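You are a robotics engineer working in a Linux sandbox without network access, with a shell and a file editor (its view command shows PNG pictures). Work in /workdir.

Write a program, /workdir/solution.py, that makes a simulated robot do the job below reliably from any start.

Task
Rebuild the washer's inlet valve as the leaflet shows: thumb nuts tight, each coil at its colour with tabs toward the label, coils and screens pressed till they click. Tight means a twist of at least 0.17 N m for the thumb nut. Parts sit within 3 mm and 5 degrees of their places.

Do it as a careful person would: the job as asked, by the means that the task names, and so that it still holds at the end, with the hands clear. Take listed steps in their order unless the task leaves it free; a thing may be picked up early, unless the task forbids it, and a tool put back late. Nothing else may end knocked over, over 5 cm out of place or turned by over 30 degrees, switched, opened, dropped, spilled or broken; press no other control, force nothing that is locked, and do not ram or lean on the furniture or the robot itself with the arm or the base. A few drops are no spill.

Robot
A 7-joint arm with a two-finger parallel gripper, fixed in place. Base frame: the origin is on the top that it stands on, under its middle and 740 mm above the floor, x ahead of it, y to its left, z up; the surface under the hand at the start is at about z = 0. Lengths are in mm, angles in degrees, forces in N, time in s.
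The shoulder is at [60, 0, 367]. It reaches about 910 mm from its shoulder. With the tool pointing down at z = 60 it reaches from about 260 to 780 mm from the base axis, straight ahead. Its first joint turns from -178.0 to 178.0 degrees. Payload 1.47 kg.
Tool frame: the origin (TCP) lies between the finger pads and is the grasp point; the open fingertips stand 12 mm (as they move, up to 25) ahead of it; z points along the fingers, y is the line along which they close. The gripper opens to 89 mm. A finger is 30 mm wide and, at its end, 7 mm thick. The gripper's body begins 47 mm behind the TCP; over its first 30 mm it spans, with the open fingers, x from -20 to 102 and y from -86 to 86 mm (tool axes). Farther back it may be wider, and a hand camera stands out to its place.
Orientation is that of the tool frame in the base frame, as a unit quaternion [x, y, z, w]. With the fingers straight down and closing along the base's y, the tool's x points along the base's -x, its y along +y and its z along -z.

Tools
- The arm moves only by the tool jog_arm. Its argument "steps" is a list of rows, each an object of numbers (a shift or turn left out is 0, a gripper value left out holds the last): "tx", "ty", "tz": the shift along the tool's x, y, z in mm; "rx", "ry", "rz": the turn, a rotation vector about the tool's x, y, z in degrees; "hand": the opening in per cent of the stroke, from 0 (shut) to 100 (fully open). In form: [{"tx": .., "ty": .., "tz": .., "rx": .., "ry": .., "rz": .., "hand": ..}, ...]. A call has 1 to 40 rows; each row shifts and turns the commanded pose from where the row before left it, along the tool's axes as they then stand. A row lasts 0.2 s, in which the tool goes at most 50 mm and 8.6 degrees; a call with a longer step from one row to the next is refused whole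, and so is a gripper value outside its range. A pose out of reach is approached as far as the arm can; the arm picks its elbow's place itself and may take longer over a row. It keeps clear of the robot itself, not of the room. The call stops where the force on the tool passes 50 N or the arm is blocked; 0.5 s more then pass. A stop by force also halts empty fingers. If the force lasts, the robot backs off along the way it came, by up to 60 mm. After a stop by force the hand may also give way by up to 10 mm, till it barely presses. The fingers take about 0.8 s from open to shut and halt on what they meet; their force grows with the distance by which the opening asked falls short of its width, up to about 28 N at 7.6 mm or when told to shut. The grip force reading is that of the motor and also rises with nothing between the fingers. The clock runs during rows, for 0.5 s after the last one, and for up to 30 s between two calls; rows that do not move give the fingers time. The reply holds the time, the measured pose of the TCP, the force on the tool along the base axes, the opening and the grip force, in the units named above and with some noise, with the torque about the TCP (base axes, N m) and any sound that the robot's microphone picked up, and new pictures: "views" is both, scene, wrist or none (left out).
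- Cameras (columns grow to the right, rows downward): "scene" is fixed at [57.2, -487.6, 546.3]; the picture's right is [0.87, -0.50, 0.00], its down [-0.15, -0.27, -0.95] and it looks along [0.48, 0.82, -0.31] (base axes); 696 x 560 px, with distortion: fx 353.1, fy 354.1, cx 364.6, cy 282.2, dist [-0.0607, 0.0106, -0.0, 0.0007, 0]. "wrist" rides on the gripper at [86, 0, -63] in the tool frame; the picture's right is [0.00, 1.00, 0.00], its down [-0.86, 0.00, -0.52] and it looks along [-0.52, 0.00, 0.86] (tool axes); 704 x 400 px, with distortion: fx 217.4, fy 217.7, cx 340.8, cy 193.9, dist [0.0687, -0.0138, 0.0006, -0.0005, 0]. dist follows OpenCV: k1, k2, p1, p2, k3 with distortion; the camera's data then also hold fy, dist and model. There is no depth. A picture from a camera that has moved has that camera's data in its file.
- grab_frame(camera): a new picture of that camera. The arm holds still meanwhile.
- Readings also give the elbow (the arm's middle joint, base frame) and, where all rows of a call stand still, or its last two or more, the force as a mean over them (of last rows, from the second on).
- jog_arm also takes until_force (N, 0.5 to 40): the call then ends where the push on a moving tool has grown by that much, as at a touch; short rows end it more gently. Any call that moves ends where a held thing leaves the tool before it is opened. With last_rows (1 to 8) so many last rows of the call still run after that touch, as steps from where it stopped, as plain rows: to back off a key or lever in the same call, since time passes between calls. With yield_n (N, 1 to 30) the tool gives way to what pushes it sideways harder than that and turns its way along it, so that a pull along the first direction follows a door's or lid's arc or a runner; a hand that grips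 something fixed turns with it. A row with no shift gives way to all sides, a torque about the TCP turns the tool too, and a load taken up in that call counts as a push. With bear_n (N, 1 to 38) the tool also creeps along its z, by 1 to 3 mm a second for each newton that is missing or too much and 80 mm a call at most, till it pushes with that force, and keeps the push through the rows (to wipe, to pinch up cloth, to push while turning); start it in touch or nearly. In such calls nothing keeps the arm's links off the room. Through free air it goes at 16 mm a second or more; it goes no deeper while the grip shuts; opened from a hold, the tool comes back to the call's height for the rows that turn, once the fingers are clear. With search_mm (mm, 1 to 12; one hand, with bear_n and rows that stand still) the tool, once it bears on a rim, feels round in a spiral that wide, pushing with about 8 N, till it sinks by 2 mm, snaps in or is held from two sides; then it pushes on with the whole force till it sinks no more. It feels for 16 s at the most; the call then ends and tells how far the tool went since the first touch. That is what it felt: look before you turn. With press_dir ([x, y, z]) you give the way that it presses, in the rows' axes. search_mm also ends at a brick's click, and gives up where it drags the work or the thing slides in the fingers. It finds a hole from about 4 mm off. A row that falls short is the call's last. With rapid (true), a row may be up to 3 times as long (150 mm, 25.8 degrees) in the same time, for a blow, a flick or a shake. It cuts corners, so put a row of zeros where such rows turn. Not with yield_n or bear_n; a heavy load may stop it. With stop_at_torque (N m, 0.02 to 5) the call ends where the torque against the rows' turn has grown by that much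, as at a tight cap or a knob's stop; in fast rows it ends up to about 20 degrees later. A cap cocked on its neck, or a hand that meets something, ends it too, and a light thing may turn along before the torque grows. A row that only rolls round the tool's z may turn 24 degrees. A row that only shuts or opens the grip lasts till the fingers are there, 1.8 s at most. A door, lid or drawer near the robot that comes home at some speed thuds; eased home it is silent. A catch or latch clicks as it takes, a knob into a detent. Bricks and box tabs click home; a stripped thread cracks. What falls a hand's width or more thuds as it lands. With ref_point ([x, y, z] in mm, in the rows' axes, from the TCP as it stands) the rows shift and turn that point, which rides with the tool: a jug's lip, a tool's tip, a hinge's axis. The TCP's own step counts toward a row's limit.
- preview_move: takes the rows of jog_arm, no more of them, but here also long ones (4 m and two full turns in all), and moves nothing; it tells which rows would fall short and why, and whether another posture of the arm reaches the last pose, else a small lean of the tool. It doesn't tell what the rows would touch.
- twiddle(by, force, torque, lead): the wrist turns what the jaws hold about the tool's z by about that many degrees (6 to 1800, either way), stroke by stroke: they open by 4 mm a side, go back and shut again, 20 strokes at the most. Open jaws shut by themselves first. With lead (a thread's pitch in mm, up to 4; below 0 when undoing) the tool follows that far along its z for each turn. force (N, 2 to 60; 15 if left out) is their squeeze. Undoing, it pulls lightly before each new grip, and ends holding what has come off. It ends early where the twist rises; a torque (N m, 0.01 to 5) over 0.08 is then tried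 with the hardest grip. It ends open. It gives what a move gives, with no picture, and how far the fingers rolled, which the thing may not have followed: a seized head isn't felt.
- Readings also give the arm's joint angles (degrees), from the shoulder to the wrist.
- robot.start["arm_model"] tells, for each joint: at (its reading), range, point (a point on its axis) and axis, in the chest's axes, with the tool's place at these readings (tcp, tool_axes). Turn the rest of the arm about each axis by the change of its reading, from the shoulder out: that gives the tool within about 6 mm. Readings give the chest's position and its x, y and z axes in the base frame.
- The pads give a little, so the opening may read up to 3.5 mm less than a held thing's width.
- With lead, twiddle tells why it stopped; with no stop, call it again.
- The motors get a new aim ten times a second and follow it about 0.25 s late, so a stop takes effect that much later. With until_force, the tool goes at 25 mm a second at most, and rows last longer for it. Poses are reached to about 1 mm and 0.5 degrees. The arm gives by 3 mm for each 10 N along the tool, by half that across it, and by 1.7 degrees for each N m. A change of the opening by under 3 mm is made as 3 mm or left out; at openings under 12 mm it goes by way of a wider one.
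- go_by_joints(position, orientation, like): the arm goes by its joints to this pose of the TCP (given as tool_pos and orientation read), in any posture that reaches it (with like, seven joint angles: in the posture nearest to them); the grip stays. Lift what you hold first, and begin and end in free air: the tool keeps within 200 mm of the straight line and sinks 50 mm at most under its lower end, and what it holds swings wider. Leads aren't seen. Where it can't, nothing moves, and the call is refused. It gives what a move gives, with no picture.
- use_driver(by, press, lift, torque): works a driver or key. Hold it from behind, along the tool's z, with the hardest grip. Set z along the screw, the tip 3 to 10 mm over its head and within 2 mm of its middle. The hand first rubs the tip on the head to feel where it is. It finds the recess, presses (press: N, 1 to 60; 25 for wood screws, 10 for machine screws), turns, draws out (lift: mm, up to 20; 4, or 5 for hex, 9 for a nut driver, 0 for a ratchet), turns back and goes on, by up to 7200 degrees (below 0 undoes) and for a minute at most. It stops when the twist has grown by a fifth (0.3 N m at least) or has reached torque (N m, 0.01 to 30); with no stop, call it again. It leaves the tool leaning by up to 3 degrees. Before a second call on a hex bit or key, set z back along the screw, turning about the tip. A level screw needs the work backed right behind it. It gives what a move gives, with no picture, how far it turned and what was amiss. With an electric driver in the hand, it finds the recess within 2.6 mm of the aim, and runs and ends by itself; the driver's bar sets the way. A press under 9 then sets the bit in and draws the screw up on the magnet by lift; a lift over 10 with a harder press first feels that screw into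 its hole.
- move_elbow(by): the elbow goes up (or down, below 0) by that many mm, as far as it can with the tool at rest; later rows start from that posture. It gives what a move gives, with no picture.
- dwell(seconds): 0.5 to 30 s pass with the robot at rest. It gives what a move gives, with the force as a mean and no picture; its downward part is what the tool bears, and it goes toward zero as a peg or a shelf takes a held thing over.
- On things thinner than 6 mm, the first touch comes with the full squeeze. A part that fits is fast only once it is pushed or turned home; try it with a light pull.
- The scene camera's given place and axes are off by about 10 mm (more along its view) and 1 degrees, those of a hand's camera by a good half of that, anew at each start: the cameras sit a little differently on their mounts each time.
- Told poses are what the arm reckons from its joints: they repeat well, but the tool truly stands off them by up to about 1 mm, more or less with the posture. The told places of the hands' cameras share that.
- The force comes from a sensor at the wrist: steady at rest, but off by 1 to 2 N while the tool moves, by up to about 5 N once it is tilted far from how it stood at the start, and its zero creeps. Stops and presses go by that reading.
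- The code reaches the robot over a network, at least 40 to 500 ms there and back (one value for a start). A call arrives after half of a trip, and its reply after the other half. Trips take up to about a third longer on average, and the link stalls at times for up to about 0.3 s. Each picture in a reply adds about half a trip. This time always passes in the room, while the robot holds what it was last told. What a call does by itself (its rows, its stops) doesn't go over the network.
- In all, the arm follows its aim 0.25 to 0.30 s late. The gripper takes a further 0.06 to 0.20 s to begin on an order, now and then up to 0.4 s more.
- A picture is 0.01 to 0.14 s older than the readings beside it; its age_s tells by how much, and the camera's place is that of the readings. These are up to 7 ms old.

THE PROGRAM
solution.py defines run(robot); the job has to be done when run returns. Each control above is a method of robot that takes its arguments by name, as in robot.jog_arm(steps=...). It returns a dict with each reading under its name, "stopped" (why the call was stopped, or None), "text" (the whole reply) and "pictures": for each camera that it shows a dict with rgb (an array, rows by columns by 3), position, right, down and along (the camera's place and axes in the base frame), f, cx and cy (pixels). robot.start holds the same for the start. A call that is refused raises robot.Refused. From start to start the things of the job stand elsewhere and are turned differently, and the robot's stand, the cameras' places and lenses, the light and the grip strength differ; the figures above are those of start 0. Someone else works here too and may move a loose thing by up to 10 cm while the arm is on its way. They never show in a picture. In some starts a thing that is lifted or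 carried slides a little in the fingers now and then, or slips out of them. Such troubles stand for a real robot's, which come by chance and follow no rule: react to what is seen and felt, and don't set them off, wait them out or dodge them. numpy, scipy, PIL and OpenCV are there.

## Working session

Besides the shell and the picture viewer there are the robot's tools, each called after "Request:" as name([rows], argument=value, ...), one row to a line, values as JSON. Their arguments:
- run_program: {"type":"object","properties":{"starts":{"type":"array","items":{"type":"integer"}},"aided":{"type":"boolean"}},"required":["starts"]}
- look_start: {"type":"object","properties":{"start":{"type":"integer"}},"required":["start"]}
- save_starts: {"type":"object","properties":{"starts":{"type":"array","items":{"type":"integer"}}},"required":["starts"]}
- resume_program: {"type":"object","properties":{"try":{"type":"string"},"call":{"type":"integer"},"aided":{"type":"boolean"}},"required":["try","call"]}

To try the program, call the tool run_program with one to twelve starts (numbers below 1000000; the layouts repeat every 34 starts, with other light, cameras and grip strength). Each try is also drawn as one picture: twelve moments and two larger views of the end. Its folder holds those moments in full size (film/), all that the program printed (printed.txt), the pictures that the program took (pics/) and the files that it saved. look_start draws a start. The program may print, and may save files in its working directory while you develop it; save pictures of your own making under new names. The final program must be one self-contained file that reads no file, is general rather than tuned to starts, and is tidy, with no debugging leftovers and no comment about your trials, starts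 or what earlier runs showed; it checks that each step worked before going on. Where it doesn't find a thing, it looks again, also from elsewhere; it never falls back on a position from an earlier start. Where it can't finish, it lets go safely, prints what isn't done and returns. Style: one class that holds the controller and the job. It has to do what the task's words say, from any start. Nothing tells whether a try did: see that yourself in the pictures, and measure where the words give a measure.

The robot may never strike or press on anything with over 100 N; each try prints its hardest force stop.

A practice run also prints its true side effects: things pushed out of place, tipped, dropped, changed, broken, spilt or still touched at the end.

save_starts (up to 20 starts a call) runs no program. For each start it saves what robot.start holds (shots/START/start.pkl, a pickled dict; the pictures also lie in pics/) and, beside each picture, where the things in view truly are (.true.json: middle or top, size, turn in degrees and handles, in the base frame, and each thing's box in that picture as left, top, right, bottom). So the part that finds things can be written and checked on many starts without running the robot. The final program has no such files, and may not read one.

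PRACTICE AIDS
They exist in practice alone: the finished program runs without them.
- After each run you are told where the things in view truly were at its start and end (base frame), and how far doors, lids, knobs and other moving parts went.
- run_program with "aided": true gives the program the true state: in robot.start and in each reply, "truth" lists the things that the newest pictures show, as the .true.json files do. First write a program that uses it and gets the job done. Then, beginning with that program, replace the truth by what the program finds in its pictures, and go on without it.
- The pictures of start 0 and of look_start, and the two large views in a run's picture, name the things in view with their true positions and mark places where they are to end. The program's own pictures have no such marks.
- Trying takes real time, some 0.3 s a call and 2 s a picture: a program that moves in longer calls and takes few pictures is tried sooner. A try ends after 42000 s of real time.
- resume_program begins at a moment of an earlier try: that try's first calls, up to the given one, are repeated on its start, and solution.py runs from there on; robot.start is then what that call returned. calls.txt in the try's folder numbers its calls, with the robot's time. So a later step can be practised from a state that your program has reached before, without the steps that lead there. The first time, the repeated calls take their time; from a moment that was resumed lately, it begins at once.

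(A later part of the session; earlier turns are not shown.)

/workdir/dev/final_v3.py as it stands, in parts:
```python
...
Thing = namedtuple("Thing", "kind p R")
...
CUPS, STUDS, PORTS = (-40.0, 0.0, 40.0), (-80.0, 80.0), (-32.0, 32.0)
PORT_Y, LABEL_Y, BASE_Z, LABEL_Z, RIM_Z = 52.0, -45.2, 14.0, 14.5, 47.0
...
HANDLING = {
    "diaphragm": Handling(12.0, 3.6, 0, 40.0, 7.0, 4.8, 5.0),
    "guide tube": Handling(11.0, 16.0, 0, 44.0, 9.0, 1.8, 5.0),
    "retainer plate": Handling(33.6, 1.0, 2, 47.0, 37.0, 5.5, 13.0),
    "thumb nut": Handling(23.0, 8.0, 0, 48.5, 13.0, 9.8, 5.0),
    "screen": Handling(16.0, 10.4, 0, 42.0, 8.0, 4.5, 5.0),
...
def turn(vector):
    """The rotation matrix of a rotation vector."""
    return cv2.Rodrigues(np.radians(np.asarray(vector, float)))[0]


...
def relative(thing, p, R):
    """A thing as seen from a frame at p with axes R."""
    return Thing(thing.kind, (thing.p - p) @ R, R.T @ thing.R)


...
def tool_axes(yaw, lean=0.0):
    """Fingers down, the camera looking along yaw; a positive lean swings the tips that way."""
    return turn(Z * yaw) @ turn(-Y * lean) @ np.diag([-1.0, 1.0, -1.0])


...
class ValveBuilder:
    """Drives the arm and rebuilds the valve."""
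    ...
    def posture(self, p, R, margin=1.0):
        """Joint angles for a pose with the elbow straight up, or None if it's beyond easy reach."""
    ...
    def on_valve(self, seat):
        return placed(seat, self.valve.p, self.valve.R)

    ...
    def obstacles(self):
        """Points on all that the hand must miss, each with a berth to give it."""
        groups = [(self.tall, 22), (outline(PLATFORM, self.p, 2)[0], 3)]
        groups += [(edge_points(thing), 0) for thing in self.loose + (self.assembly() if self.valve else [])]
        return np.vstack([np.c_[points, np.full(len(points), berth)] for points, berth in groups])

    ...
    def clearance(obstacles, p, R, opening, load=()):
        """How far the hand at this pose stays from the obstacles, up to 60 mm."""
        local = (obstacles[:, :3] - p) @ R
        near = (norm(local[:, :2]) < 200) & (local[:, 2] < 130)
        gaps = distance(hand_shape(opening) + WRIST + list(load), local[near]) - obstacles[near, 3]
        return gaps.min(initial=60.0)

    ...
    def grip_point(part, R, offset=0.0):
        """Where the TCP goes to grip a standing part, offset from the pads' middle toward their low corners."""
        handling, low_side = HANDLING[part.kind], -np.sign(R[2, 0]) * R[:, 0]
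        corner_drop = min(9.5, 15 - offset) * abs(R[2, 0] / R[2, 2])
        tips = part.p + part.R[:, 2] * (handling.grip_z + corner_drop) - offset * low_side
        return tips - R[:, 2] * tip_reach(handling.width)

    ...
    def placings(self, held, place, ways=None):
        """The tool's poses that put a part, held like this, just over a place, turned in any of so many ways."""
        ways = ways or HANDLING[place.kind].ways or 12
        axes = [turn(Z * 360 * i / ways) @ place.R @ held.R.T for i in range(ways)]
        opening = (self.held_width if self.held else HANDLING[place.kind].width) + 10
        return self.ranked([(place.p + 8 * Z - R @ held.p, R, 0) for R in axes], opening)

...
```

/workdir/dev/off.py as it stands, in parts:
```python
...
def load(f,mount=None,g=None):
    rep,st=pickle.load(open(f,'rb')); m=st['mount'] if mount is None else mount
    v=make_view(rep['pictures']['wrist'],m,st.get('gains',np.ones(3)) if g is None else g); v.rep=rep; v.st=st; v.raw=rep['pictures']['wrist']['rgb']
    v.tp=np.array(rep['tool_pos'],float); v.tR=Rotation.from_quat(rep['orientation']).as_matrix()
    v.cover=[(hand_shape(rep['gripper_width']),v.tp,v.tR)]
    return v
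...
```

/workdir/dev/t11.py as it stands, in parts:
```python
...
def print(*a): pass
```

Request:
run_program(starts=[244,245,246,247,248,249,250,251,252,253,254,255])

```text
start 244: the program ran to its end; ended at 1191 s after 542 calls; force stops 0; side effects: none; picture: runs/039_start244/film.png
truly, at the start (base frame, mm): inlet valve body middle [507.0, -164.0, 23.0], turned -122.0 degrees; diaphragm middle [664.0, -406.0, 4.0], turned 122.0 degrees; guide tube middle [618.0, -435.0, 18.0], turned 122.0 degrees; diaphragm middle [635.0, -359.0, 4.0], turned 122.0 degrees; guide tube middle [588.0, -389.0, 18.0], turned 122.0 degrees; diaphragm middle [605.0, -313.0, 4.0], turned 122.0 degrees; guide tube middle [559.0, -342.0, 18.0], turned 122.0 degrees; retainer plate middle [272.0, 11.0, 10.0], turned 113.0 degrees; thumb nut middle [336.0, 0.0, 6.0], turned 113.0 degrees; thumb nut middle [309.0, 65.0, 6.0], turned 113.0 degrees; red coil middle [348.0, 114.0, 16.0], turned 113.0 degrees; yellow coil middle [399.0, -6.0, 16.0], turned 113.0 degrees; blue coil middle [373.0, 54.0, 16.0], turned 113.0 degrees; inlet screen middle [558.0, -444.0, 9.0], turned 122.0 degrees; inlet screen middle [526.0, -393.0, 9.0], turned 122.0 degrees; diaphragm tray middle [588.0, -389.0, -3.0], turned 122.0 degrees
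truly, at the end (base frame, mm): inlet valve body middle [507.0, -164.0, 23.0], turned -122.0 degrees; guide tube middle [482.0, -196.0, 57.0], turned 120.0 degrees; guide tube middle [503.0, -162.0, 57.0], turned 121.0 degrees; guide tube middle [524.0, -128.0, 57.0], turned 150.0 degrees; retainer plate middle [502.0, -162.0, 44.0], turned -122.0 degrees; thumb nut middle [544.0, -93.0, 50.0], turned 114.0 degrees; thumb nut middle [460.0, -229.0, 50.0], turned 122.0 degrees; red coil middle [524.0, -128.0, 67.0], turned -121.0 degrees; yellow coil middle [503.0, -162.0, 67.0], turned -122.0 degrees; blue coil middle [482.0, -196.0, 67.0], turned -121.0 degrees; inlet screen middle [530.0, -216.0, 46.0], turned 91.0 degrees; inlet screen middle [563.0, -161.0, 46.0], turned 93.0 degrees; diaphragm tray middle [588.0, -389.0, -3.0], turned 122.0 degrees; inlet valve leaflet middle [420.0, -515.0, 125.0], turned 123.0 degrees; small red t-shirt middle [187.0, -201.0, 23.0], its own corners (two of the hem, then the upper outer ends) [[166.0, -227.0, 1.0], [191.0, -219.0, -6.0], [282.0, -242.0, -6.0], [110.0, -131.0, -6.0]], the middle of its top edge [215.0, -163.0, -6.0], 22% lying open; coil tray middle [323.0, 33.0, -1.0], turned 113.0 degrees

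start 245: the program ran to its end; ended at 1123 s after 520 calls; force stops 0; side effects: none; picture: runs/039_start245/film.png
truly, at the start (base frame, mm): inlet valve body middle [520.0, -145.0, 25.0], turned 15.0 degrees; diaphragm middle [769.0, -317.0, 6.0], turned 135.0 degrees; guide tube middle [730.0, -356.0, 20.0], turned 135.0 degrees; diaphragm middle [730.0, -278.0, 6.0], turned 135.0 degrees; guide tube middle [691.0, -317.0, 20.0], turned 135.0 degrees; diaphragm middle [691.0, -239.0, 6.0], turned 135.0 degrees; guide tube middle [653.0, -278.0, 20.0], turned 135.0 degrees; retainer plate middle [297.0, -14.0, 12.0], turned 132.0 degrees; thumb nut middle [361.0, -3.0, 8.0], turned 132.0 degrees; thumb nut middle [315.0, 49.0, 8.0], turned 132.0 degrees; red coil middle [336.0, 108.0, 18.0], turned 132.0 degrees; yellow coil middle [422.0, 11.0, 18.0], turned 132.0 degrees; blue coil middle [379.0, 59.0, 18.0], turned 132.0 degrees; inlet screen middle [674.0, -377.0, 11.0], turned 135.0 degrees; inlet screen middle [631.0, -335.0, 11.0], turned 135.0 degrees; coil tray middle [338.0, 23.0, 1.0], turned 132.0 degrees
truly, at the end (base frame, mm): inlet valve body middle [520.0, -145.0, 25.0], turned 15.0 degrees; guide tube middle [561.0, -140.0, 59.0], turned 150.0 degrees; guide tube middle [522.0, -151.0, 59.0], turned 150.0 degrees; guide tube middle [483.0, -161.0, 59.0], turned 150.0 degrees; retainer plate middle [522.0, -151.0, 46.0], turned -166.0 degrees; thumb nut middle [444.0, -171.0, 52.0], turned 96.0 degrees; thumb nut middle [599.0, -130.0, 52.0], turned 97.0 degrees; red coil middle [483.0, -161.0, 69.0], turned 14.0 degrees; yellow coil middle [522.0, -151.0, 69.0], turned 14.0 degrees; blue coil middle [561.0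, -140.0, 69.0], turned 15.0 degrees; inlet screen middle [539.0, -92.0, 48.0], turned 149.0 degrees; inlet screen middle [477.0, -108.0, 48.0], turned 149.0 degrees; diaphragm tray middle [692.0, -317.0, -1.0], turned 135.0 degrees; coil tray middle [338.0, 23.0, 1.0], turned 132.0 degrees; small red t-shirt middle [258.0, -223.0, 25.0], its own corners (two of the hem, then the upper outer ends) [[244.0, -253.0, 3.0], [267.0, -240.0, -4.0], [360.0, -242.0, -4.0], [168.0, -172.0, -4.0]], the middle of its top edge [277.0, -180.0, -4.0], 22% lying open; inlet valve leaflet middle [521.0, -505.0, 127.0], turned 132.0 degrees
Trouble: the guide tube isn't where it was.

start 246: the program ran to its end; ended at 1283 s after 523 calls; force stops 0; side effects: none; picture: runs/039_start246/film.png
truly, at the start (base frame, mm): inlet valve body middle [562.0, 81.0, 21.0], turned 42.0 degrees; diaphragm middle [806.0, -74.0, 2.0], turned 149.0 degrees; guide tube middle [778.0, -122.0, 16.0], turned 149.0 degrees; diaphragm middle [759.0, -46.0, 2.0], turned 149.0 degrees; guide tube middle [731.0, -93.0, 16.0], turned 149.0 degrees; diaphragm middle [712.0, -18.0, 2.0], turned 149.0 degrees; guide tube middle [683.0, -65.0, 16.0], turned 149.0 degrees; retainer plate middle [279.0, 101.0, 8.0], turned 146.0 degrees; thumb nut middle [339.0, 128.0, 4.0], turned 146.0 degrees; thumb nut middle [280.0, 167.0, 4.0], turned 146.0 degrees; red coil middle [286.0, 229.0, 14.0], turned 146.0 degrees; yellow coil middle [394.0, 157.0, 14.0], turned 146.0 degrees; blue coil middle [340.0, 193.0, 14.0], turned 146.0 degrees; inlet screen middle [728.0, -156.0, 7.0], turned 149.0 degrees; inlet screen middle [677.0, -125.0, 7.0], turned 149.0 degrees; inlet valve leaflet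 middle [631.0, -295.0, 123.0], turned 149.0 degrees
truly, at the end (base frame, mm): inlet valve body middle [562.0, 81.0, 21.0], turned 42.0 degrees; guide tube middle [566.0, 78.0, 55.0], turned -168.0 degrees; guide tube middle [536.0, 50.0, 55.0], turned 161.0 degrees; guide tube middle [595.0, 104.0, 55.0], turned 161.0 degrees; retainer plate middle [565.0, 77.0, 42.0], turned -138.0 degrees; thumb nut middle [506.0, 24.0, 48.0], turned 104.0 degrees; thumb nut middle [624.0, 131.0, 48.0], turned 112.0 degrees; red coil middle [536.0, 50.0, 65.0], turned 43.0 degrees; yellow coil middle [566.0, 78.0, 65.0], turned 42.0 degrees; blue coil middle [595.0, 104.0, 65.0], turned 42.0 degrees; inlet screen middle [554.0, 137.0, 44.0], turned -173.0 degrees; inlet screen middle [506.0, 95.0, 44.0], turned 160.0 degrees; diaphragm tray middle [731.0, -93.0, -5.0], turned 149.0 degrees; coil tray middle [310.0, 147.0, -3.0], turned 146.0 degrees; small red t-shirt middle [287.0, -106.0, 21.0], its own corners (two of the hem, then the upper outer ends) [[281.0, -140.0, -1.0], [300.0, -121.0, -8.0], [391.0, -101.0, -8.0], [188.0, -78.0, -8.0]], the middle of its top edge [295.0, -60.0, -8.0], 22% lying open; inlet valve leaflet middle [631.0, -295.0, 123.0], turned 149.0 degrees

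start 247: the program ran to its end; ended at 1178 s after 551 calls; force stops 1, the hardest at 50 N; side effects: none; picture: runs/039_start247/film.png
truly, at the start (base frame, mm): inlet valve body middle [526.0, 147.0, 21.0], turned -27.0 degrees; diaphragm middle [232.0, 184.0, 2.0], turned -14.0 degrees; guide tube middle [246.0, 238.0, 16.0], turned -14.0 degrees; diaphragm middle [285.0, 171.0, 2.0], turned -14.0 degrees; guide tube middle [299.0, 224.0, 16.0], turned -14.0 degrees; diaphragm middle [339.0, 157.0, 2.0], turned -14.0 degrees; guide tube middle [352.0, 210.0, 16.0], turned -14.0 degrees; retainer plate middle [782.0, 157.0, 8.0], turned -14.0 degrees; thumb nut middle [735.0, 113.0, 4.0], turned -14.0 degrees; thumb nut middle [803.0, 95.0, 4.0], turned -14.0 degrees; red coil middle [818.0, 35.0, 14.0], turned -14.0 degrees; yellow coil middle [692.0, 67.0, 14.0], turned -14.0 degrees; blue coil middle [755.0, 51.0, 14.0], turned -14.0 degrees; inlet screen middle [284.0, 285.0, 7.0], turned -14.0 degrees; inlet screen middle [342.0, 270.0, 7.0], turned -14.0 degrees; diaphragm tray middle [299.0, 224.0, -5.0], turned -14.0 degrees
truly, at the end (base frame, mm): inlet valve body middle [526.0, 147.0, 21.0], turned -27.0 degrees; guide tube middle [560.0, 125.0, 55.0], turned -71.0 degrees; guide tube middle [524.0, 143.0, 55.0], turned -41.0 degrees; guide tube middle [489.0, 160.0, 55.0], turned -41.0 degrees; retainer plate middle [525.0, 142.0, 42.0], turned -27.0 degrees; thumb nut middle [452.0, 178.0, 48.0], turned -46.0 degrees; thumb nut middle [595.0, 106.0, 48.0], turned -67.0 degrees; red coil middle [489.0, 160.0, 65.0], turned -26.0 degrees; yellow coil middle [524.0, 143.0, 65.0], turned -27.0 degrees; blue coil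 middle [560.0, 125.0, 65.0], turned -26.0 degrees; inlet screen middle [576.0, 174.0, 44.0], turned -41.0 degrees; inlet screen middle [519.0, 203.0, 44.0], turned -12.0 degrees; coil tray middle [769.0, 104.0, -3.0], turned -14.0 degrees; small red t-shirt middle [720.0, 363.0, 21.0], its own corners (two of the hem, then the upper outer ends) [[717.0, 397.0, -1.0], [704.0, 374.0, -8.0], [622.0, 328.0, -8.0], [824.0, 365.0, -8.0]], the middle of its top edge [726.0, 317.0, -8.0], 22% lying open; diaphragm tray middle [299.0, 224.0, -5.0], turned -14.0 degrees
Trouble: the thumb nut isn't where it was.

start 248: the program ran to its end; ended at 1181 s after 543 calls; force stops 0; side effects: none; picture: runs/039_start248/film.png
truly, at the start (base frame, mm): inlet valve body middle [465.0, 236.0, 26.0], turned -135.0 degrees; diaphragm middle [185.0, 151.0, 7.0], turned 6.0 degrees; guide tube middle [179.0, 206.0, 20.0], turned 6.0 degrees; diaphragm middle [240.0, 157.0, 7.0], turned 6.0 degrees; guide tube middle [234.0, 211.0, 20.0], turned 6.0 degrees; diaphragm middle [294.0, 162.0, 7.0], turned 6.0 degrees; guide tube middle [289.0, 217.0, 20.0], turned 6.0 degrees; retainer plate middle [713.0, 328.0, 12.0], turned 8.0 degrees; thumb nut middle [686.0, 269.0, 9.0], turned 8.0 degrees; thumb nut middle [755.0, 278.0, 9.0], turned 8.0 degrees; red coil middle [792.0, 227.0, 18.0], turned 8.0 degrees; yellow coil middle [663.0, 210.0, 18.0], turned 8.0 degrees; blue coil middle [728.0, 219.0, 18.0], turned 8.0 degrees; inlet screen middle [199.0, 263.0, 12.0], turned 6.0 degrees; inlet screen middle [258.0, 269.0, 12.0], turned 6.0 degrees; inlet valve leaflet middle [111.0, 451.0, 128.0], turned 10.0 degrees
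truly, at the end (base frame, mm): inlet valve body middle [465.0, 236.0, 26.0], turned -135.0 degrees; guide tube middle [434.0, 211.0, 59.0], turned 23.0 degrees; guide tube middle [462.0, 240.0, 59.0], turned -8.0 degrees; guide tube middle [490.0, 268.0, 59.0], turned -9.0 degrees; retainer plate middle [461.0, 239.0, 46.0], turned 45.0 degrees; thumb nut middle [405.0, 182.0, 53.0], turned 7.0 degrees; thumb nut middle [517.0, 296.0, 53.0], turned 0.0 degrees; red coil middle [490.0, 268.0, 69.0], turned -135.0 degrees; yellow coil middle [462.0, 240.0, 69.0], turned -134.0 degrees; blue coil middle [434.0, 211.0, 69.0], turned -133.0 degrees; inlet screen middle [476.0, 180.0, 49.0], turned -35.0 degrees; inlet screen middle [521.0, 226.0, 49.0], turned -6.0 degrees; diaphragm tray middle [234.0, 212.0, 0.0], turned 6.0 degrees; coil tray middle [721.0, 273.0, 2.0], turned 8.0 degrees; small red t-shirt middle [582.0, 487.0, 26.0], its own corners (two of the hem, then the upper outer ends) [[567.0, 517.0, 4.0], [563.0, 491.0, -3.0], [502.0, 420.0, -4.0], [678.0, 524.0, -3.0]], the middle of its top edge [603.0, 445.0, -3.0], 22% lying open; inlet valve leaflet middle [111.0, 451.0, 128.0], turned 10.0 degrees

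start 249: the program ran to its end; ended at 1331 s after 522 calls; force stops 0; side effects: none; picture: runs/039_start249/film.png
truly, at the start (base frame, mm): inlet valve body middle [397.0, 348.0, 25.0], turned 11.0 degrees; diaphragm middle [137.0, 272.0, 6.0], turned 13.0 degrees; guide tube middle [124.0, 326.0, 19.0], turned 13.0 degrees; diaphragm middle [190.0, 285.0, 6.0], turned 13.0 degrees; guide tube middle [178.0, 338.0, 19.0], turned 13.0 degrees; diaphragm middle [244.0, 297.0, 6.0], turned 13.0 degrees; guide tube middle [231.0, 351.0, 19.0], turned 13.0 degrees; retainer plate middle [630.0, 505.0, 11.0], turned 14.0 degrees; thumb nut middle [610.0, 443.0, 8.0], turned 14.0 degrees; thumb nut middle [678.0, 460.0, 8.0], turned 14.0 degrees; red coil middle [721.0, 414.0, 17.0], turned 14.0 degrees; yellow coil middle [595.0, 382.0, 17.0], turned 14.0 degrees; blue coil middle [658.0, 398.0, 17.0], turned 14.0 degrees; inlet screen middle [136.0, 385.0, 11.0], turned 13.0 degrees; inlet screen middle [194.0, 399.0, 11.0], turned 13.0 degrees; diaphragm tray middle [178.0, 338.0, -1.0], turned 13.0 degrees
truly, at the end (base frame, mm): inlet valve body middle [397.0, 348.0, 25.0], turned 11.0 degrees; guide tube middle [398.0, 343.0, 58.0], turned -37.0 degrees; guide tube middle [437.0, 350.0, 58.0], turned 2.0 degrees; guide tube middle [358.0, 335.0, 58.0], turned -6.0 degrees; retainer plate middle [398.0, 344.0, 45.0], turned 11.0 degrees; thumb nut middle [320.0, 328.0, 52.0], turned 1.0 degrees; thumb nut middle [477.0, 358.0, 52.0], turned -20.0 degrees; red coil middle [727.0, 468.0, 17.0], turned 13.0 degrees; yellow coil middle [595.0, 382.0, 17.0], turned 14.0 degrees; blue coil middle [658.0, 398.0, 17.0], turned 14.0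 degrees; inlet screen middle [420.0, 400.0, 48.0], turned 25.0 degrees; inlet screen middle [357.0, 388.0, 48.0], turned 24.0 degrees; coil tray middle [644.0, 451.0, 1.0], turned 14.0 degrees; small red t-shirt middle [487.0, 656.0, 25.0], its own corners (two of the hem, then the upper outer ends) [[468.0, 685.0, 3.0], [468.0, 658.0, -4.0], [416.0, 580.0, -5.0], [578.0, 706.0, -4.0]], the middle of its top edge [513.0, 618.0, -4.0], 22% lying open
Trouble: the retainer plate isn't where it was.
Trouble: the red coil isn't where it was.
Trouble: the hand can't get at the red coil.
Trouble: the hand can't get at the red coil.
Trouble: the hand can't get at the red coil.
Trouble: the hand can't get at the red coil.
Trouble: the hand can't get at the red coil.
Trouble: the hand can't get at the red coil.
Trouble: the hand can't get at the red coil.
Trouble: the hand can't get at the red coil.
Trouble: the hand can't get at the red coil.
Trouble: the hand can't get at the red coil.
Trouble: the hand can't get at the red coil.
Not done, as the red coil can't be fitted. Still to be fitted: red coil, yellow coil, blue coil.

start 250: the program ran to its end; ended at 1199 s after 570 calls; force stops 0; side effects: none; picture: runs/039_start250/film.png
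truly, at the start (base frame, mm): inlet valve body middle [458.0, 170.0, 23.0], turned -55.0 degrees; diaphragm middle [162.0, 143.0, 4.0], turned 5.0 degrees; guide tube middle [157.0, 197.0, 17.0], turned 5.0 degrees; diaphragm middle [217.0, 148.0, 4.0], turned 5.0 degrees; guide tube middle [212.0, 203.0, 17.0], turned 5.0 degrees; diaphragm middle [272.0, 153.0, 4.0], turned 5.0 degrees; guide tube middle [267.0, 208.0, 17.0], turned 5.0 degrees; retainer plate middle [700.0, 319.0, 9.0], turned -1.0 degrees; thumb nut middle [664.0, 265.0, 6.0], turned -1.0 degrees; thumb nut middle [734.0, 264.0, 6.0], turned -1.0 degrees; red coil middle [763.0, 208.0, 15.0], turned -1.0 degrees; yellow coil middle [633.0, 210.0, 15.0], turned -1.0 degrees; blue coil middle [698.0, 209.0, 15.0], turned -1.0 degrees; inlet screen middle [177.0, 254.0, 9.0], turned 5.0 degrees; inlet screen middle [236.0, 260.0, 9.0], turned 5.0 degrees; diaphragm tray middle [212.0, 203.0, -3.0], turned 5.0 degrees
truly, at the end (base frame, mm): inlet valve body middle [458.0, 170.0, 23.0], turned -55.0 degrees; guide tube middle [478.0, 134.0, 56.0], turned 11.0 degrees; guide tube middle [455.0, 167.0, 56.0], turned -18.0 degrees; guide tube middle [431.0, 201.0, 56.0], turned -20.0 degrees; retainer plate middle [455.0, 168.0, 43.0], turned -55.0 degrees; thumb nut middle [500.0, 102.0, 50.0], turned -73.0 degrees; thumb nut middle [408.0, 233.0, 50.0], turned -80.0 degrees; red coil middle [431.0, 201.0, 67.0], turned -56.0 degrees; yellow coil middle [455.0, 167.0, 67.0], turned -55.0 degrees; blue coil middle [478.0, 134.0, 67.0], turned -55.0 degrees; inlet screen middle [515.0, 171.0, 46.0], turned 13.0 degrees; inlet screen middle [478.0, 223.0, 46.0], turned 10.0 degrees; coil tray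 middle [699.0, 264.0, -1.0], turned -1.0 degrees; diaphragm tray middle [212.0, 203.0, -3.0], turned 6.0 degrees; small red t-shirt middle [561.0, 476.0, 23.0], its own corners (two of the hem, then the upper outer ends) [[546.0, 507.0, 1.0], [542.0, 481.0, -6.0], [481.0, 410.0, -7.0], [658.0, 513.0, -6.0]], the middle of its top edge [582.0, 434.0, -6.0], 22% lying open; inlet valve leaflet middle [165.0, 422.0, 125.0], turned 9.0 degrees
Trouble: the thumb nut isn't where it was.

start 251: the program ran to its end; ended at 1424 s after 600 calls; force stops 0; side effects: none; picture: runs/039_start251/film.png
truly, at the start (base frame, mm): inlet valve body middle [485.0, 155.0, 22.0], turned -9.0 degrees; diaphragm middle [179.0, 156.0, 3.0], turned -6.0 degrees; guide tube middle [185.0, 211.0, 17.0], turned -6.0 degrees; diaphragm middle [234.0, 150.0, 3.0], turned -6.0 degrees; guide tube middle [240.0, 205.0, 17.0], turned -6.0 degrees; diaphragm middle [288.0, 145.0, 3.0], turned -6.0 degrees; guide tube middle [294.0, 199.0, 17.0], turned -6.0 degrees; retainer plate middle [728.0, 209.0, 9.0], turned -6.0 degrees; thumb nut middle [687.0, 158.0, 5.0], turned -6.0 degrees; thumb nut middle [757.0, 150.0, 5.0], turned -6.0 degrees; red coil middle [781.0, 92.0, 15.0], turned -6.0 degrees; yellow coil middle [651.0, 106.0, 15.0], turned -6.0 degrees; blue coil middle [716.0, 99.0, 15.0], turned -6.0 degrees; inlet screen middle [216.0, 263.0, 8.0], turned -6.0 degrees; inlet screen middle [275.0, 257.0, 8.0], turned -6.0 degrees; inlet valve leaflet middle [318.0, 471.0, 124.0], turned -7.0 degrees
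truly, at the end (base frame, mm): inlet valve body middle [485.0, 154.0, 22.0], turned -9.0 degrees; guide tube middle [525.0, 143.0, 56.0], turned -15.0 degrees; guide tube middle [485.0, 148.0, 56.0], turned -36.0 degrees; guide tube middle [445.0, 154.0, 56.0], turned -22.0 degrees; retainer plate middle [485.0, 147.0, 43.0], turned -9.0 degrees; thumb nut middle [405.0, 161.0, 49.0], turned -44.0 degrees; thumb nut middle [564.0, 137.0, 49.0], turned -28.0 degrees; red coil middle [445.0, 154.0, 66.0], turned -10.0 degrees; yellow coil middle [485.0, 148.0, 66.0], turned -10.0 degrees; blue coil middle [525.0, 143.0, 66.0], turned -9.0 degrees; inlet screen middle [524.0, 195.0, 45.0], turned -55.0 degrees; inlet screen middle [461.0, 205.0, 45.0], turned -15.0 degrees; coil tray middle [722.0, 154.0, -2.0], turned -6.0 degrees; small red t-shirt middle [636.0, 404.0, 22.0], its own corners (two of the hem, then the upper outer ends) [[628.0, 436.0, 0.0], [619.0, 412.0, -7.0], [544.0, 355.0, -7.0], [738.0, 420.0, -7.0]], the middle of its top edge [648.0, 358.0, -7.0], 22% lying open; diaphragm tray middle [240.0, 205.0, -4.0], turned -6.0 degrees; inlet valve leaflet middle [318.0, 471.0, 124.0], turned -7.0 degrees
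Trouble: the guide tube doesn't go in.

start 252: the program ran to its end; ended at 1358 s after 543 calls; force stops 0; side effects: none; picture: runs/039_start252/film.png
truly, at the start (base frame, mm): inlet valve body middle [399.0, 229.0, 30.0], turned -92.0 degrees; diaphragm middle [155.0, 127.0, 11.0], turned 7.0 degrees; guide tube middle [149.0, 182.0, 24.0], turned 7.0 degrees; diaphragm middle [210.0, 134.0, 11.0], turned 7.0 degrees; guide tube middle [203.0, 188.0, 24.0], turned 7.0 degrees; diaphragm middle [264.0, 140.0, 11.0], turned 7.0 degrees; guide tube middle [258.0, 195.0, 24.0], turned 7.0 degrees; retainer plate middle [670.0, 297.0, 16.0], turned 11.0 degrees; thumb nut middle [646.0, 237.0, 13.0], turned 11.0 degrees; thumb nut middle [715.0, 249.0, 13.0], turned 11.0 degrees; red coil middle [754.0, 201.0, 22.0], turned 11.0 degrees; yellow coil middle [627.0, 177.0, 22.0], turned 11.0 degrees; blue coil middle [691.0, 189.0, 22.0], turned 11.0 degrees; inlet screen middle [167.0, 240.0, 16.0], turned 7.0 degrees; inlet screen middle [227.0, 246.0, 16.0], turned 7.0 degrees; diaphragm tray middle [203.0, 188.0, 4.0], turned 7.0 degrees
truly, at the end (base frame, mm): inlet valve body middle [399.0, 229.0, 30.0], turned -92.0 degrees; guide tube middle [393.0, 189.0, 63.0], turned 5.0 degrees; guide tube middle [395.0, 229.0, 63.0], turned 34.0 degrees; guide tube middle [396.0, 270.0, 63.0], turned 5.0 degrees; retainer plate middle [395.0, 230.0, 50.0], turned 88.0 degrees; thumb nut middle [391.0, 149.0, 57.0], turned 19.0 degrees; thumb nut middle [397.0, 309.0, 57.0], turned 17.0 degrees; red coil middle [396.0, 270.0, 73.0], turned -92.0 degrees; yellow coil middle [395.0, 229.0, 73.0], turned -92.0 degrees; blue coil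 middle [393.0, 189.0, 73.0], turned -92.0 degrees; inlet screen middle [445.0, 195.0, 53.0], turned -25.0 degrees; inlet screen middle [447.0, 259.0, 53.0], turned -26.0 degrees; diaphragm tray middle [203.0, 188.0, 4.0], turned 7.0 degrees; inlet valve leaflet middle [204.0, 456.0, 132.0], turned 12.0 degrees; coil tray middle [681.0, 243.0, 6.0], turned 11.0 degrees; small red t-shirt middle [547.0, 468.0, 30.0], its own corners (two of the hem, then the upper outer ends) [[532.0, 499.0, 8.0], [529.0, 472.0, 0.0], [468.0, 400.0, 0.0], [643.0, 507.0, 1.0]], the middle of its top edge [569.0, 427.0, 1.0], 22% lying open

start 253: the program ran to its end; ended at 1199 s after 524 calls; force stops 0; side effects: none; picture: runs/039_start253/film.png
truly, at the start (base frame, mm): inlet valve body middle [286.0, -408.0, 21.0], turned -27.0 degrees; diaphragm middle [347.0, -696.0, 2.0], turned 90.0 degrees; guide tube middle [292.0, -695.0, 15.0], turned 90.0 degrees; diaphragm middle [347.0, -641.0, 2.0], turned 90.0 degrees; guide tube middle [292.0, -640.0, 15.0], turned 90.0 degrees; diaphragm middle [347.0, -586.0, 2.0], turned 90.0 degrees; guide tube middle [292.0, -585.0, 15.0], turned 90.0 degrees; retainer plate middle [242.0, -159.0, 7.0], turned 90.0 degrees; thumb nut middle [297.0, -194.0, 4.0], turned 90.0 degrees; thumb nut middle [298.0, -124.0, 4.0], turned 90.0 degrees; red coil middle [353.0, -94.0, 13.0], turned 90.0 degrees; yellow coil middle [352.0, -224.0, 13.0], turned 90.0 degrees; blue coil middle [352.0, -159.0, 13.0], turned 90.0 degrees; inlet screen middle [237.0, -670.0, 7.0], turned 90.0 degrees; inlet screen middle [237.0, -610.0, 7.0], turned 90.0 degrees; coil tray middle [297.0, -159.0, -3.0], turned 90.0 degrees
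truly, at the end (base frame, mm): inlet valve body middle [286.0, -408.0, 21.0], turned -27.0 degrees; guide tube middle [320.0, -431.0, 54.0], turned 123.0 degrees; guide tube middle [284.0, -413.0, 54.0], turned 92.0 degrees; guide tube middle [249.0, -394.0, 54.0], turned 4.0 degrees; retainer plate middle [285.0, -413.0, 41.0], turned 153.0 degrees; thumb nut middle [213.0, -376.0, 47.0], turned 14.0 degrees; thumb nut middle [355.0, -448.0, 48.0], turned 47.0 degrees; red coil middle [249.0, -394.0, 64.0], turned -27.0 degrees; yellow coil middle [284.0, -413.0, 64.0], turned -27.0 degrees; blue coil middle [320.0, -431.0, 64.0], turned -28.0 degrees; inlet screen middle [336.0, -380.0, 44.0], turned 120.0 degrees; inlet screen middle [279.0, -351.0, 44.0], turned 93.0 degrees; diaphragm tray middle [292.0, -641.0, -5.0], turned 90.0 degrees; coil tray middle [297.0, -159.0, -3.0], turned 90.0 degrees; small red t-shirt middle [54.0, -266.0, 21.0], its own corners (two of the hem, then the upper outer ends) [[22.0, -278.0, -1.0], [48.0, -285.0, -9.0], [112.0, -353.0, -9.0], [27.0, -167.0, -8.0]], the middle of its top edge [98.0, -250.0, -8.0], 22% lying open; inlet valve leaflet middle [45.0, -637.0, 123.0], turned 88.0 degrees
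Trouble: the guide tube isn't where it was.

start 254: the program ran to its end; ended at 1385 s after 568 calls; force stops 0; side effects: none; picture: runs/039_start254/film.png
truly, at the start (base frame, mm): inlet valve body middle [482.0, 211.0, 25.0], turned -178.0 degrees; diaphragm middle [188.0, 176.0, 6.0], turned -4.0 degrees; guide tube middle [191.0, 231.0, 20.0], turned -4.0 degrees; diaphragm middle [243.0, 173.0, 6.0], turned -4.0 degrees; guide tube middle [246.0, 228.0, 20.0], turned -4.0 degrees; diaphragm middle [297.0, 169.0, 6.0], turned -4.0 degrees; guide tube middle [301.0, 224.0, 20.0], turned -4.0 degrees; retainer plate middle [740.0, 254.0, 12.0], turned -3.0 degrees; thumb nut middle [702.0, 201.0, 8.0], turned -3.0 degrees; thumb nut middle [772.0, 197.0, 8.0], turned -3.0 degrees; red coil middle [799.0, 141.0, 18.0], turned -3.0 degrees; yellow coil middle [669.0, 148.0, 18.0], turned -3.0 degrees; blue coil middle [734.0, 144.0, 18.0], turned -3.0 degrees; inlet screen middle [220.0, 284.0, 11.0], turned -4.0 degrees; inlet screen middle [280.0, 281.0, 11.0], turned -4.0 degrees; diaphragm tray middle [246.0, 228.0, -1.0], turned -4.0 degrees
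truly, at the end (base frame, mm): inlet valve body middle [482.0, 211.0, 25.0], turned -178.0 degrees; guide tube middle [442.0, 215.0, 59.0], turned -31.0 degrees; guide tube middle [482.0, 216.0, 59.0], turned -32.0 degrees; guide tube middle [522.0, 218.0, 59.0], turned -32.0 degrees; retainer plate middle [481.0, 216.0, 46.0], turned 2.0 degrees; thumb nut middle [562.0, 218.0, 52.0], turned -24.0 degrees; thumb nut middle [402.0, 213.0, 52.0], turned -19.0 degrees; red coil middle [522.0, 218.0, 69.0], turned -178.0 degrees; yellow coil middle [482.0, 216.0, 69.0], turned -178.0 degrees; blue coil middle [442.0, 215.0, 69.0], turned -178.0 degrees; inlet screen middle [452.0, 163.0, 48.0], turned -38.0 degrees; inlet screen middle [516.0, 165.0, 48.0], turned -35.0 degrees; diaphragm tray middle [246.0, 228.0, -1.0], turned -4.0 degrees; small red t-shirt middle [634.0, 442.0, 25.0], its own corners (two of the hem, then the upper outer ends) [[625.0, 475.0, 3.0], [617.0, 450.0, -4.0], [544.0, 390.0, -4.0], [736.0, 463.0, -4.0]], the middle of its top edge [648.0, 398.0, -4.0], 22% lying open; inlet valve leaflet middle [255.0, 499.0, 127.0], turned -1.0 degrees; coil tray middle [737.0, 199.0, 1.0], turned -3.0 degrees
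Trouble: the diaphragm isn't in the fingers.
Trouble: the yellow coil isn't in the fingers.

start 255: the program ran to its end; ended at 1131 s after 525 calls; force stops 0; side effects: none; picture: runs/039_start255/film.png
truly, at the start (base frame, mm): inlet valve body middle [465.0, -302.0, 27.0], turned 34.0 degrees; diaphragm middle [755.0, -238.0, 8.0], turned -179.0 degrees; guide tube middle [756.0, -293.0, 21.0], turned -179.0 degrees; diaphragm middle [700.0, -239.0, 8.0], turned -179.0 degrees; guide tube middle [701.0, -294.0, 21.0], turned -179.0 degrees; diaphragm middle [645.0, -239.0, 8.0], turned -179.0 degrees; guide tube middle [646.0, -294.0, 21.0], turned -179.0 degrees; retainer plate middle [216.0, -353.0, 13.0], turned -179.0 degrees; thumb nut middle [251.0, -298.0, 10.0], turned -179.0 degrees; thumb nut middle [181.0, -298.0, 10.0], turned -179.0 degrees; red coil middle [150.0, -244.0, 19.0], turned -179.0 degrees; yellow coil middle [280.0, -242.0, 19.0], turned -179.0 degrees; blue coil middle [215.0, -243.0, 19.0], turned -179.0 degrees; inlet screen middle [731.0, -348.0, 13.0], turned -179.0 degrees; inlet screen middle [671.0, -349.0, 13.0], turned -179.0 degrees; coil tray middle [216.0, -298.0, 3.0], turned -179.0 degrees
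truly, at the end (base frame, mm): inlet valve body middle [464.0, -301.0, 27.0], turned 34.0 degrees; guide tube middle [501.0, -284.0, 60.0], turned 154.0 degrees; guide tube middle [468.0, -306.0, 60.0], turned 154.0 degrees; guide tube middle [435.0, -328.0, 60.0], turned 157.0 degrees; retainer plate middle [467.0, -306.0, 47.0], turned -146.0 degrees; thumb nut middle [401.0, -350.0, 54.0], turned -132.0 degrees; thumb nut middle [533.0, -261.0, 54.0], turned -123.0 degrees; red coil middle [435.0, -328.0, 70.0], turned 34.0 degrees; yellow coil middle [468.0, -306.0, 70.0], turned 34.0 degrees; blue coil middle [501.0, -284.0, 70.0], turned 34.0 degrees; inlet screen middle [465.0, -245.0, 50.0], turned -179.0 degrees; inlet screen middle [412.0, -280.0, 50.0], turned -176.0 degrees; diaphragm tray middle [701.0, -294.0, 1.0], turned -180.0 degrees; coil tray middle [216.0, -298.0, 3.0], turned -179.0 degrees; small red t-shirt middle [329.0, -536.0, 27.0], its own corners (two of the hem, then the upper outer ends) [[341.0, -568.0, 5.0], [347.0, -542.0, -3.0], [415.0, -477.0, -3.0], [230.0, -564.0, -2.0]], the middle of its top edge [312.0, -493.0, -2.0], 22% lying open; inlet valve leaflet middle [708.0, -566.0, 129.0], turned -176.0 degrees
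Trouble: the guide tube isn't where it was.
```

```bash
cd /workdir; cmp solution.py dev/final_v3.py && echo same; ls runs/039_start249 runs/039_start247 | head -30; ls runs/039_start247/pics | wc -l; grep -v "jog_arm$\|go_by_joints$\|preview_move$" runs/039_start247/calls.txt | head -20; grep -n "def tool_axes" -A8 dev/p1_geom.py; grep -n "def raised" -A8 dev/p1_geom.py; cat dev/plan_test.py
```

```text
same
runs/039_start247:
calls.txt
film
film.png
pics
printed.txt
solution.py

runs/039_start249:
calls.txt
film
film.png
pics
printed.txt
solution.py
262
298 550.9 s twiddle
299 613.2 s twiddle
300 645.1 s twiddle
333 756.9 s twiddle
334 818.0 s twiddle
335 840.6 s twiddle
191:def tool_axes(yaw, lean=0.0):
192-    """Fingers down, the camera looking along yaw; a positive lean swings the tips that way."""
193-    return turn(Z * yaw) @ turn(-Y * lean) @ np.diag([-1.0, 1.0, -1.0])
194-
195-
196-def raised(p, R, height):
197-    """Where a tool is once it has risen to a height: back along itself, or straight up if it leans far."""
198-    way = R[:, 2] if R[2, 2] < -0.85 else Z
199-    return p + way * max(0, height - p[2]) / way[2]
196:def raised(p, R, height):
197-    """Where a tool is once it has risen to a height: back along itself, or straight up if it leans far."""
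198-    way = R[:, 2] if R[2, 2] < -0.85 else Z
199-    return p + way * max(0, height - p[2]) / way[2]
200-
201-
202-def righting_lean(held_axes):
203-    """The lean of the tool that brings a part, held with these axes, nearest to upright."""
204-    return max(range(LEANS[0], LEANS[-1] + 1), key=lambda lean: (tool_axes(0, lean) @ held_axes)[2, 2])
import os,json; os.chdir('/tmp')
exec(open('/workdir/solution.py').read()); exec(open('/workdir/dev/off.py').read())
for s in range(34):
    d=pickle.load(open(f'/workdir/shots/{s}/start.pkl','rb')); T={}
    for c in ('scene','wrist'):
        for t in json.load(open(f'/workdir/shots/{s}/pics/000_{c}.true.json'))['things']: T[(t['name'],tuple(t['centre']))]=t
    T=list(T.values()); b=ValveBuilder(SimpleNamespace(start=d)); v=[t for t in T if t['name']=='inlet valve body'][0]; R=turn(Z*v['yaw'])
    b.valve=Thing('valve',np.r_[v['centre'][:2],v['foot_top_z'][0]]-5*R[:,1],R); b.loose=true_things(T); out=[]; t0=time.time()
    for l in T:
        if 'leaflet' in l['name']:
            R=turn(Z*l['yaw']); sg=np.sign((l['centre']-b.valve.p)@R[:,1]); g=grid(spread(210,10),np.arange(70,297,10))
            b.tall=np.r_[l['centre'][:2],b.valve.p[2]]+np.c_[g[:,0],sg*(-96+g[:,1]*.47),g[:,1]*.88]@R.T
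    places = [(kind, x, 0) for kind in ("diaphragm", "guide tube") for x in CUPS] + [("retainer plate", 0, 0)]+[("thumb nut", x, 0) for x in STUDS] + [("screen", x, PORT_Y) for x in PORTS]+[(colour + " coil", x, 0) for colour, x in zip(COLOURS, CUPS)]
    for kind,x,y in places:
        seat = Thing(kind, np.array([x, y, HANDLING[kind].seat_z]), np.eye(3))
        c=[p for p in b.loose if p.kind==kind]
        if c:
            part=b.find(kind); b.loose=[p for p in b.loose if p is not part]; g=next(b.grips(part,seat),None)
            if g is None: out.append(kind+'NONE'+str(part.p))
            else:
                b.aim_p,b.aim_R=g[0]+20*Z,g[1]; b.opening=HANDLING[kind].width; b.held=relative(part,*g); q=next(b.seatings(b.held,seat)); r=b.route(q[0]+Z*(10+HANDLING[kind].entry),q[1])
                out.append('%d'%round(np.degrees(np.arcsin(-g[1][2,0])))+('X' if r is None else '' if r[1][2]<152 else '^%d'%r[1][2])+('' if b.posture(g[0]-110*g[1][:,2],g[1]) is not None else 'U')); b.held=None
        else: out.append('.')
        b.fitted.append(seat)
    print(s,len(b.tall)>0,' '.join(out),'%.1fs'%(time.time()-t0))
```

View /workdir/runs/039_start249/film.png

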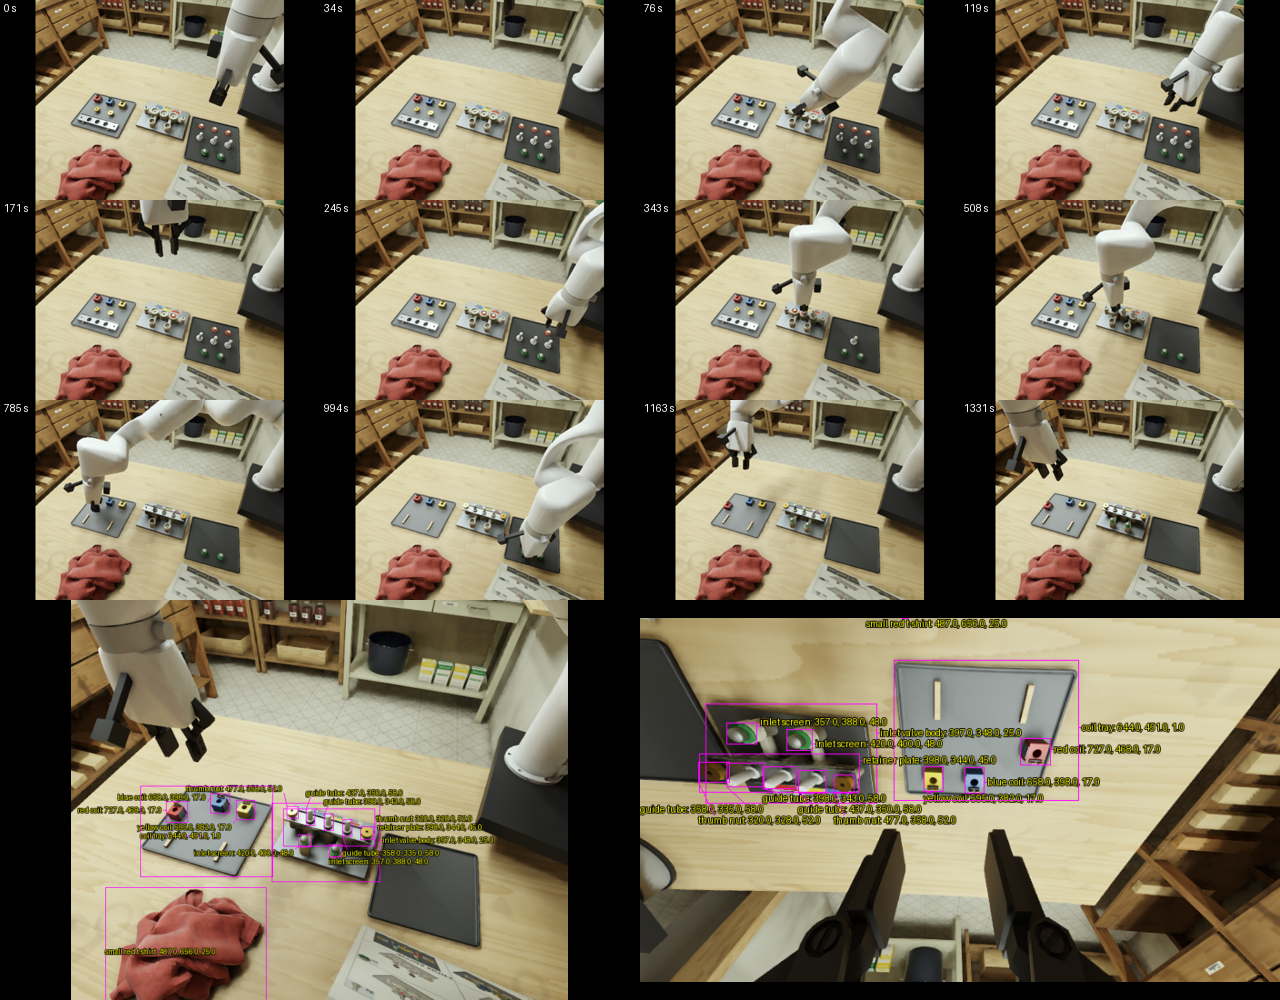

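```bash
cd /workdir/dev; cat off.py; cat > reach.py <<'E'
import os,json; os.chdir('/tmp')
exec(open('/workdir/dev/final_v3.py').read()); exec(open('/workdir/dev/off.py').read())
d=pickle.load(open('/workdir/shots/11/start.pkl','rb'))
b=ValveBuilder(SimpleNamespace(start=d))
b.valve=Thing('valve',np.array([398,343,-5.5]),turn(Z*11))
places = [(kind, x, 0) for kind in ("diaphragm", "guide tube") for x in CUPS] + [("retainer plate", 0, 0)]+[("thumb nut", x, 0) for x in STUDS] + [("screen", x, PORT_Y) for x in PORTS]
b.fitted=[Thing(kind, np.array([x, y, HANDLING[kind].seat_z]), np.eye(3)) for kind,x,y in places]
seat=Thing('red coil',np.array([CUPS[0],0,55.5]),np.eye(3))
part=Thing('red coil',np.array([727,468,-.5]),turn(Z*13))
def J(p,R):
    j=b.posture(p,R,-8)
    return None if j is None else round(j[3])
for lean in range(15,52,3):
    R=tool_axes(13,lean); p=b.grip_point(part,R)
    print(lean,[J(p-k*R[:,2],R) for k in (0,45,90,130)],J(p+34*Z,R),round(b.clearance(b.obstacles(),p,R,44)), next(b.placings(relative(part,p,R),b.on_valve(seat)),None) is not None)
E
python3 reach.py
```

```text
import pickle,glob,time,sys,os
for f in ("p1_geom.py","p2_find.py"):
    if os.path.exists('/workdir/dev/'+f): exec(open('/workdir/dev/'+f).read())
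np.set_printoptions(precision=2,suppress=True,linewidth=170)
def load(f,mount=None,g=None):
    rep,st=pickle.load(open(f,'rb')); m=st['mount'] if mount is None else mount
    v=make_view(rep['pictures']['wrist'],m,st.get('gains',np.ones(3)) if g is None else g); v.rep=rep; v.st=st; v.raw=rep['pictures']['wrist']['rgb']
    v.tp=np.array(rep['tool_pos'],float); v.tR=Rotation.from_quat(rep['orientation']).as_matrix()
    v.cover=[(hand_shape(rep['gripper_width']),v.tp,v.tR)]
    return v
def true_things(T):
    z0=[t for t in T if t['name']=='inlet valve body'][0]['foot_top_z'][0]; out=[]
    for t in T:
        k=t['name'].replace('inlet screen','screen')
        if k in SHAPES: out.append(Thing(k,np.r_[t['centre'][:2],z0+(13 if 'plate' in k else 5)],turn(Z*t['yaw'])))
    return out
def draw(v,things,sc=2,box=None):
    im=cv2.resize(np.ascontiguousarray(v.raw[:,:,::-1]),None,fx=sc,fy=sc,interpolation=cv2.INTER_CUBIC)
    for i,t in enumerate(things):
        for p in project(v,seen_edges(v,t)[0]): cv2.circle(im,tuple(np.round((p+.5)*sc-.5).astype(int)),0 if sc<3 else 1,[(255,0,255),(0,255,0),(255,255,0)][i%3],-1)
    if box is not None: x0,y0,x1,y1=(np.maximum(box,0)*sc).astype(int); im=im[y0:y1,x0:x1]
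    return im
def tile(ims,cols,out):
    H=max(i.shape[0] for i in ims);W=max(i.shape[1] for i in ims); rows=(len(ims)+cols-1)//cols
    M=np.zeros((H*rows,W*cols,3),np.uint8)
    for k,i in enumerate(ims): M[k//cols*H:k//cols*H+i.shape[0],k%cols*W:k%cols*W+i.shape[1]]=i
    cv2.imwrite(out,M)
S9=(1,2,3,5,6,11,12,30)
def run9(s):
    fs=sorted(glob.glob(f'/workdir/runs/009_start{s}/v*.pkl')); st=pickle.load(open(fs[-1],'rb'))[1]
    return [load(f,st['mount']) for f in fs],pickle.load(open(f'/workdir/runs/009_start{s}/truth0.pkl','rb')),st
def held_of(v):
    return placed(Thing(*v.st['held']),v.tp,v.tR)
def crop(v,things,sc=4,half=40,over=True):
    u=project(v,middle_of(things[0])[None])[0]
    return draw(v,things if over else [],sc,np.r_[u-half,u+half])
15 [None, None, None, 34] None 60 True
18 [None, None, 42, 52] None 60 True
21 [None, 36, 53, 62] None 60 True
24 [None, 48, 61, 69] None 60 True
27 [None, 55, 68, 75] 39 60 True
30 [40, 60, 72, 80] 47 60 True
33 [46, 64, 75, 84] 52 60 True
36 [50, 66, 78, 86] 55 60 True
39 [52, 68, 79, 88] 57 60 True
42 [53, 68, 80, 89] 58 60 True
45 [54, 69, 80, 89] 59 60 True
48 [54, 69, 81, 90] 59 60 True
51 [54, 70, 82, 92] 60 60 True
```

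```bash
cd /workdir/runs; ls 039_start247/pics | tail -6; cat 039_start247/pics/$(ls 039_start247/pics | grep json | tail -1); echo; grep -l "passed 50\|force limit\|50 N" 0{2[5-9],3[0-8]}_*/spy.txt | head; grep -h "50 N" 0{2[5-9],3[0-8]}_*/spy.txt | cut -c1-260 | head -20
```

```text
592_wrist.json
592_wrist.png
594_wrist.json
594_wrist.png
602_wrist.json
602_wrist.png
{"position": [598.0, 207.5, 184.0], "right": [0.904, -0.4277, 0.006], "down": [-0.369, -0.7725, 0.5169], "along": [-0.2164, -0.4695, -0.856], "f": 217.4, "cx": 340.8, "cy": 193.9, "fy": 217.7, "dist": [0.0687, -0.0138, 0.0006, -0.0005, 0], "model": "radial", "age_s": 0.052}
025_start183/spy.txt
038_start242/spy.txt
#550 None preview_move n=8 tz=110.0 -> None FNone TNone wNone gNone  {'every row is in reach': ''}
#150 None preview_move n=8 tz=110.0 -> None FNone TNone wNone gNone  {'every row is in reach': ''}
```

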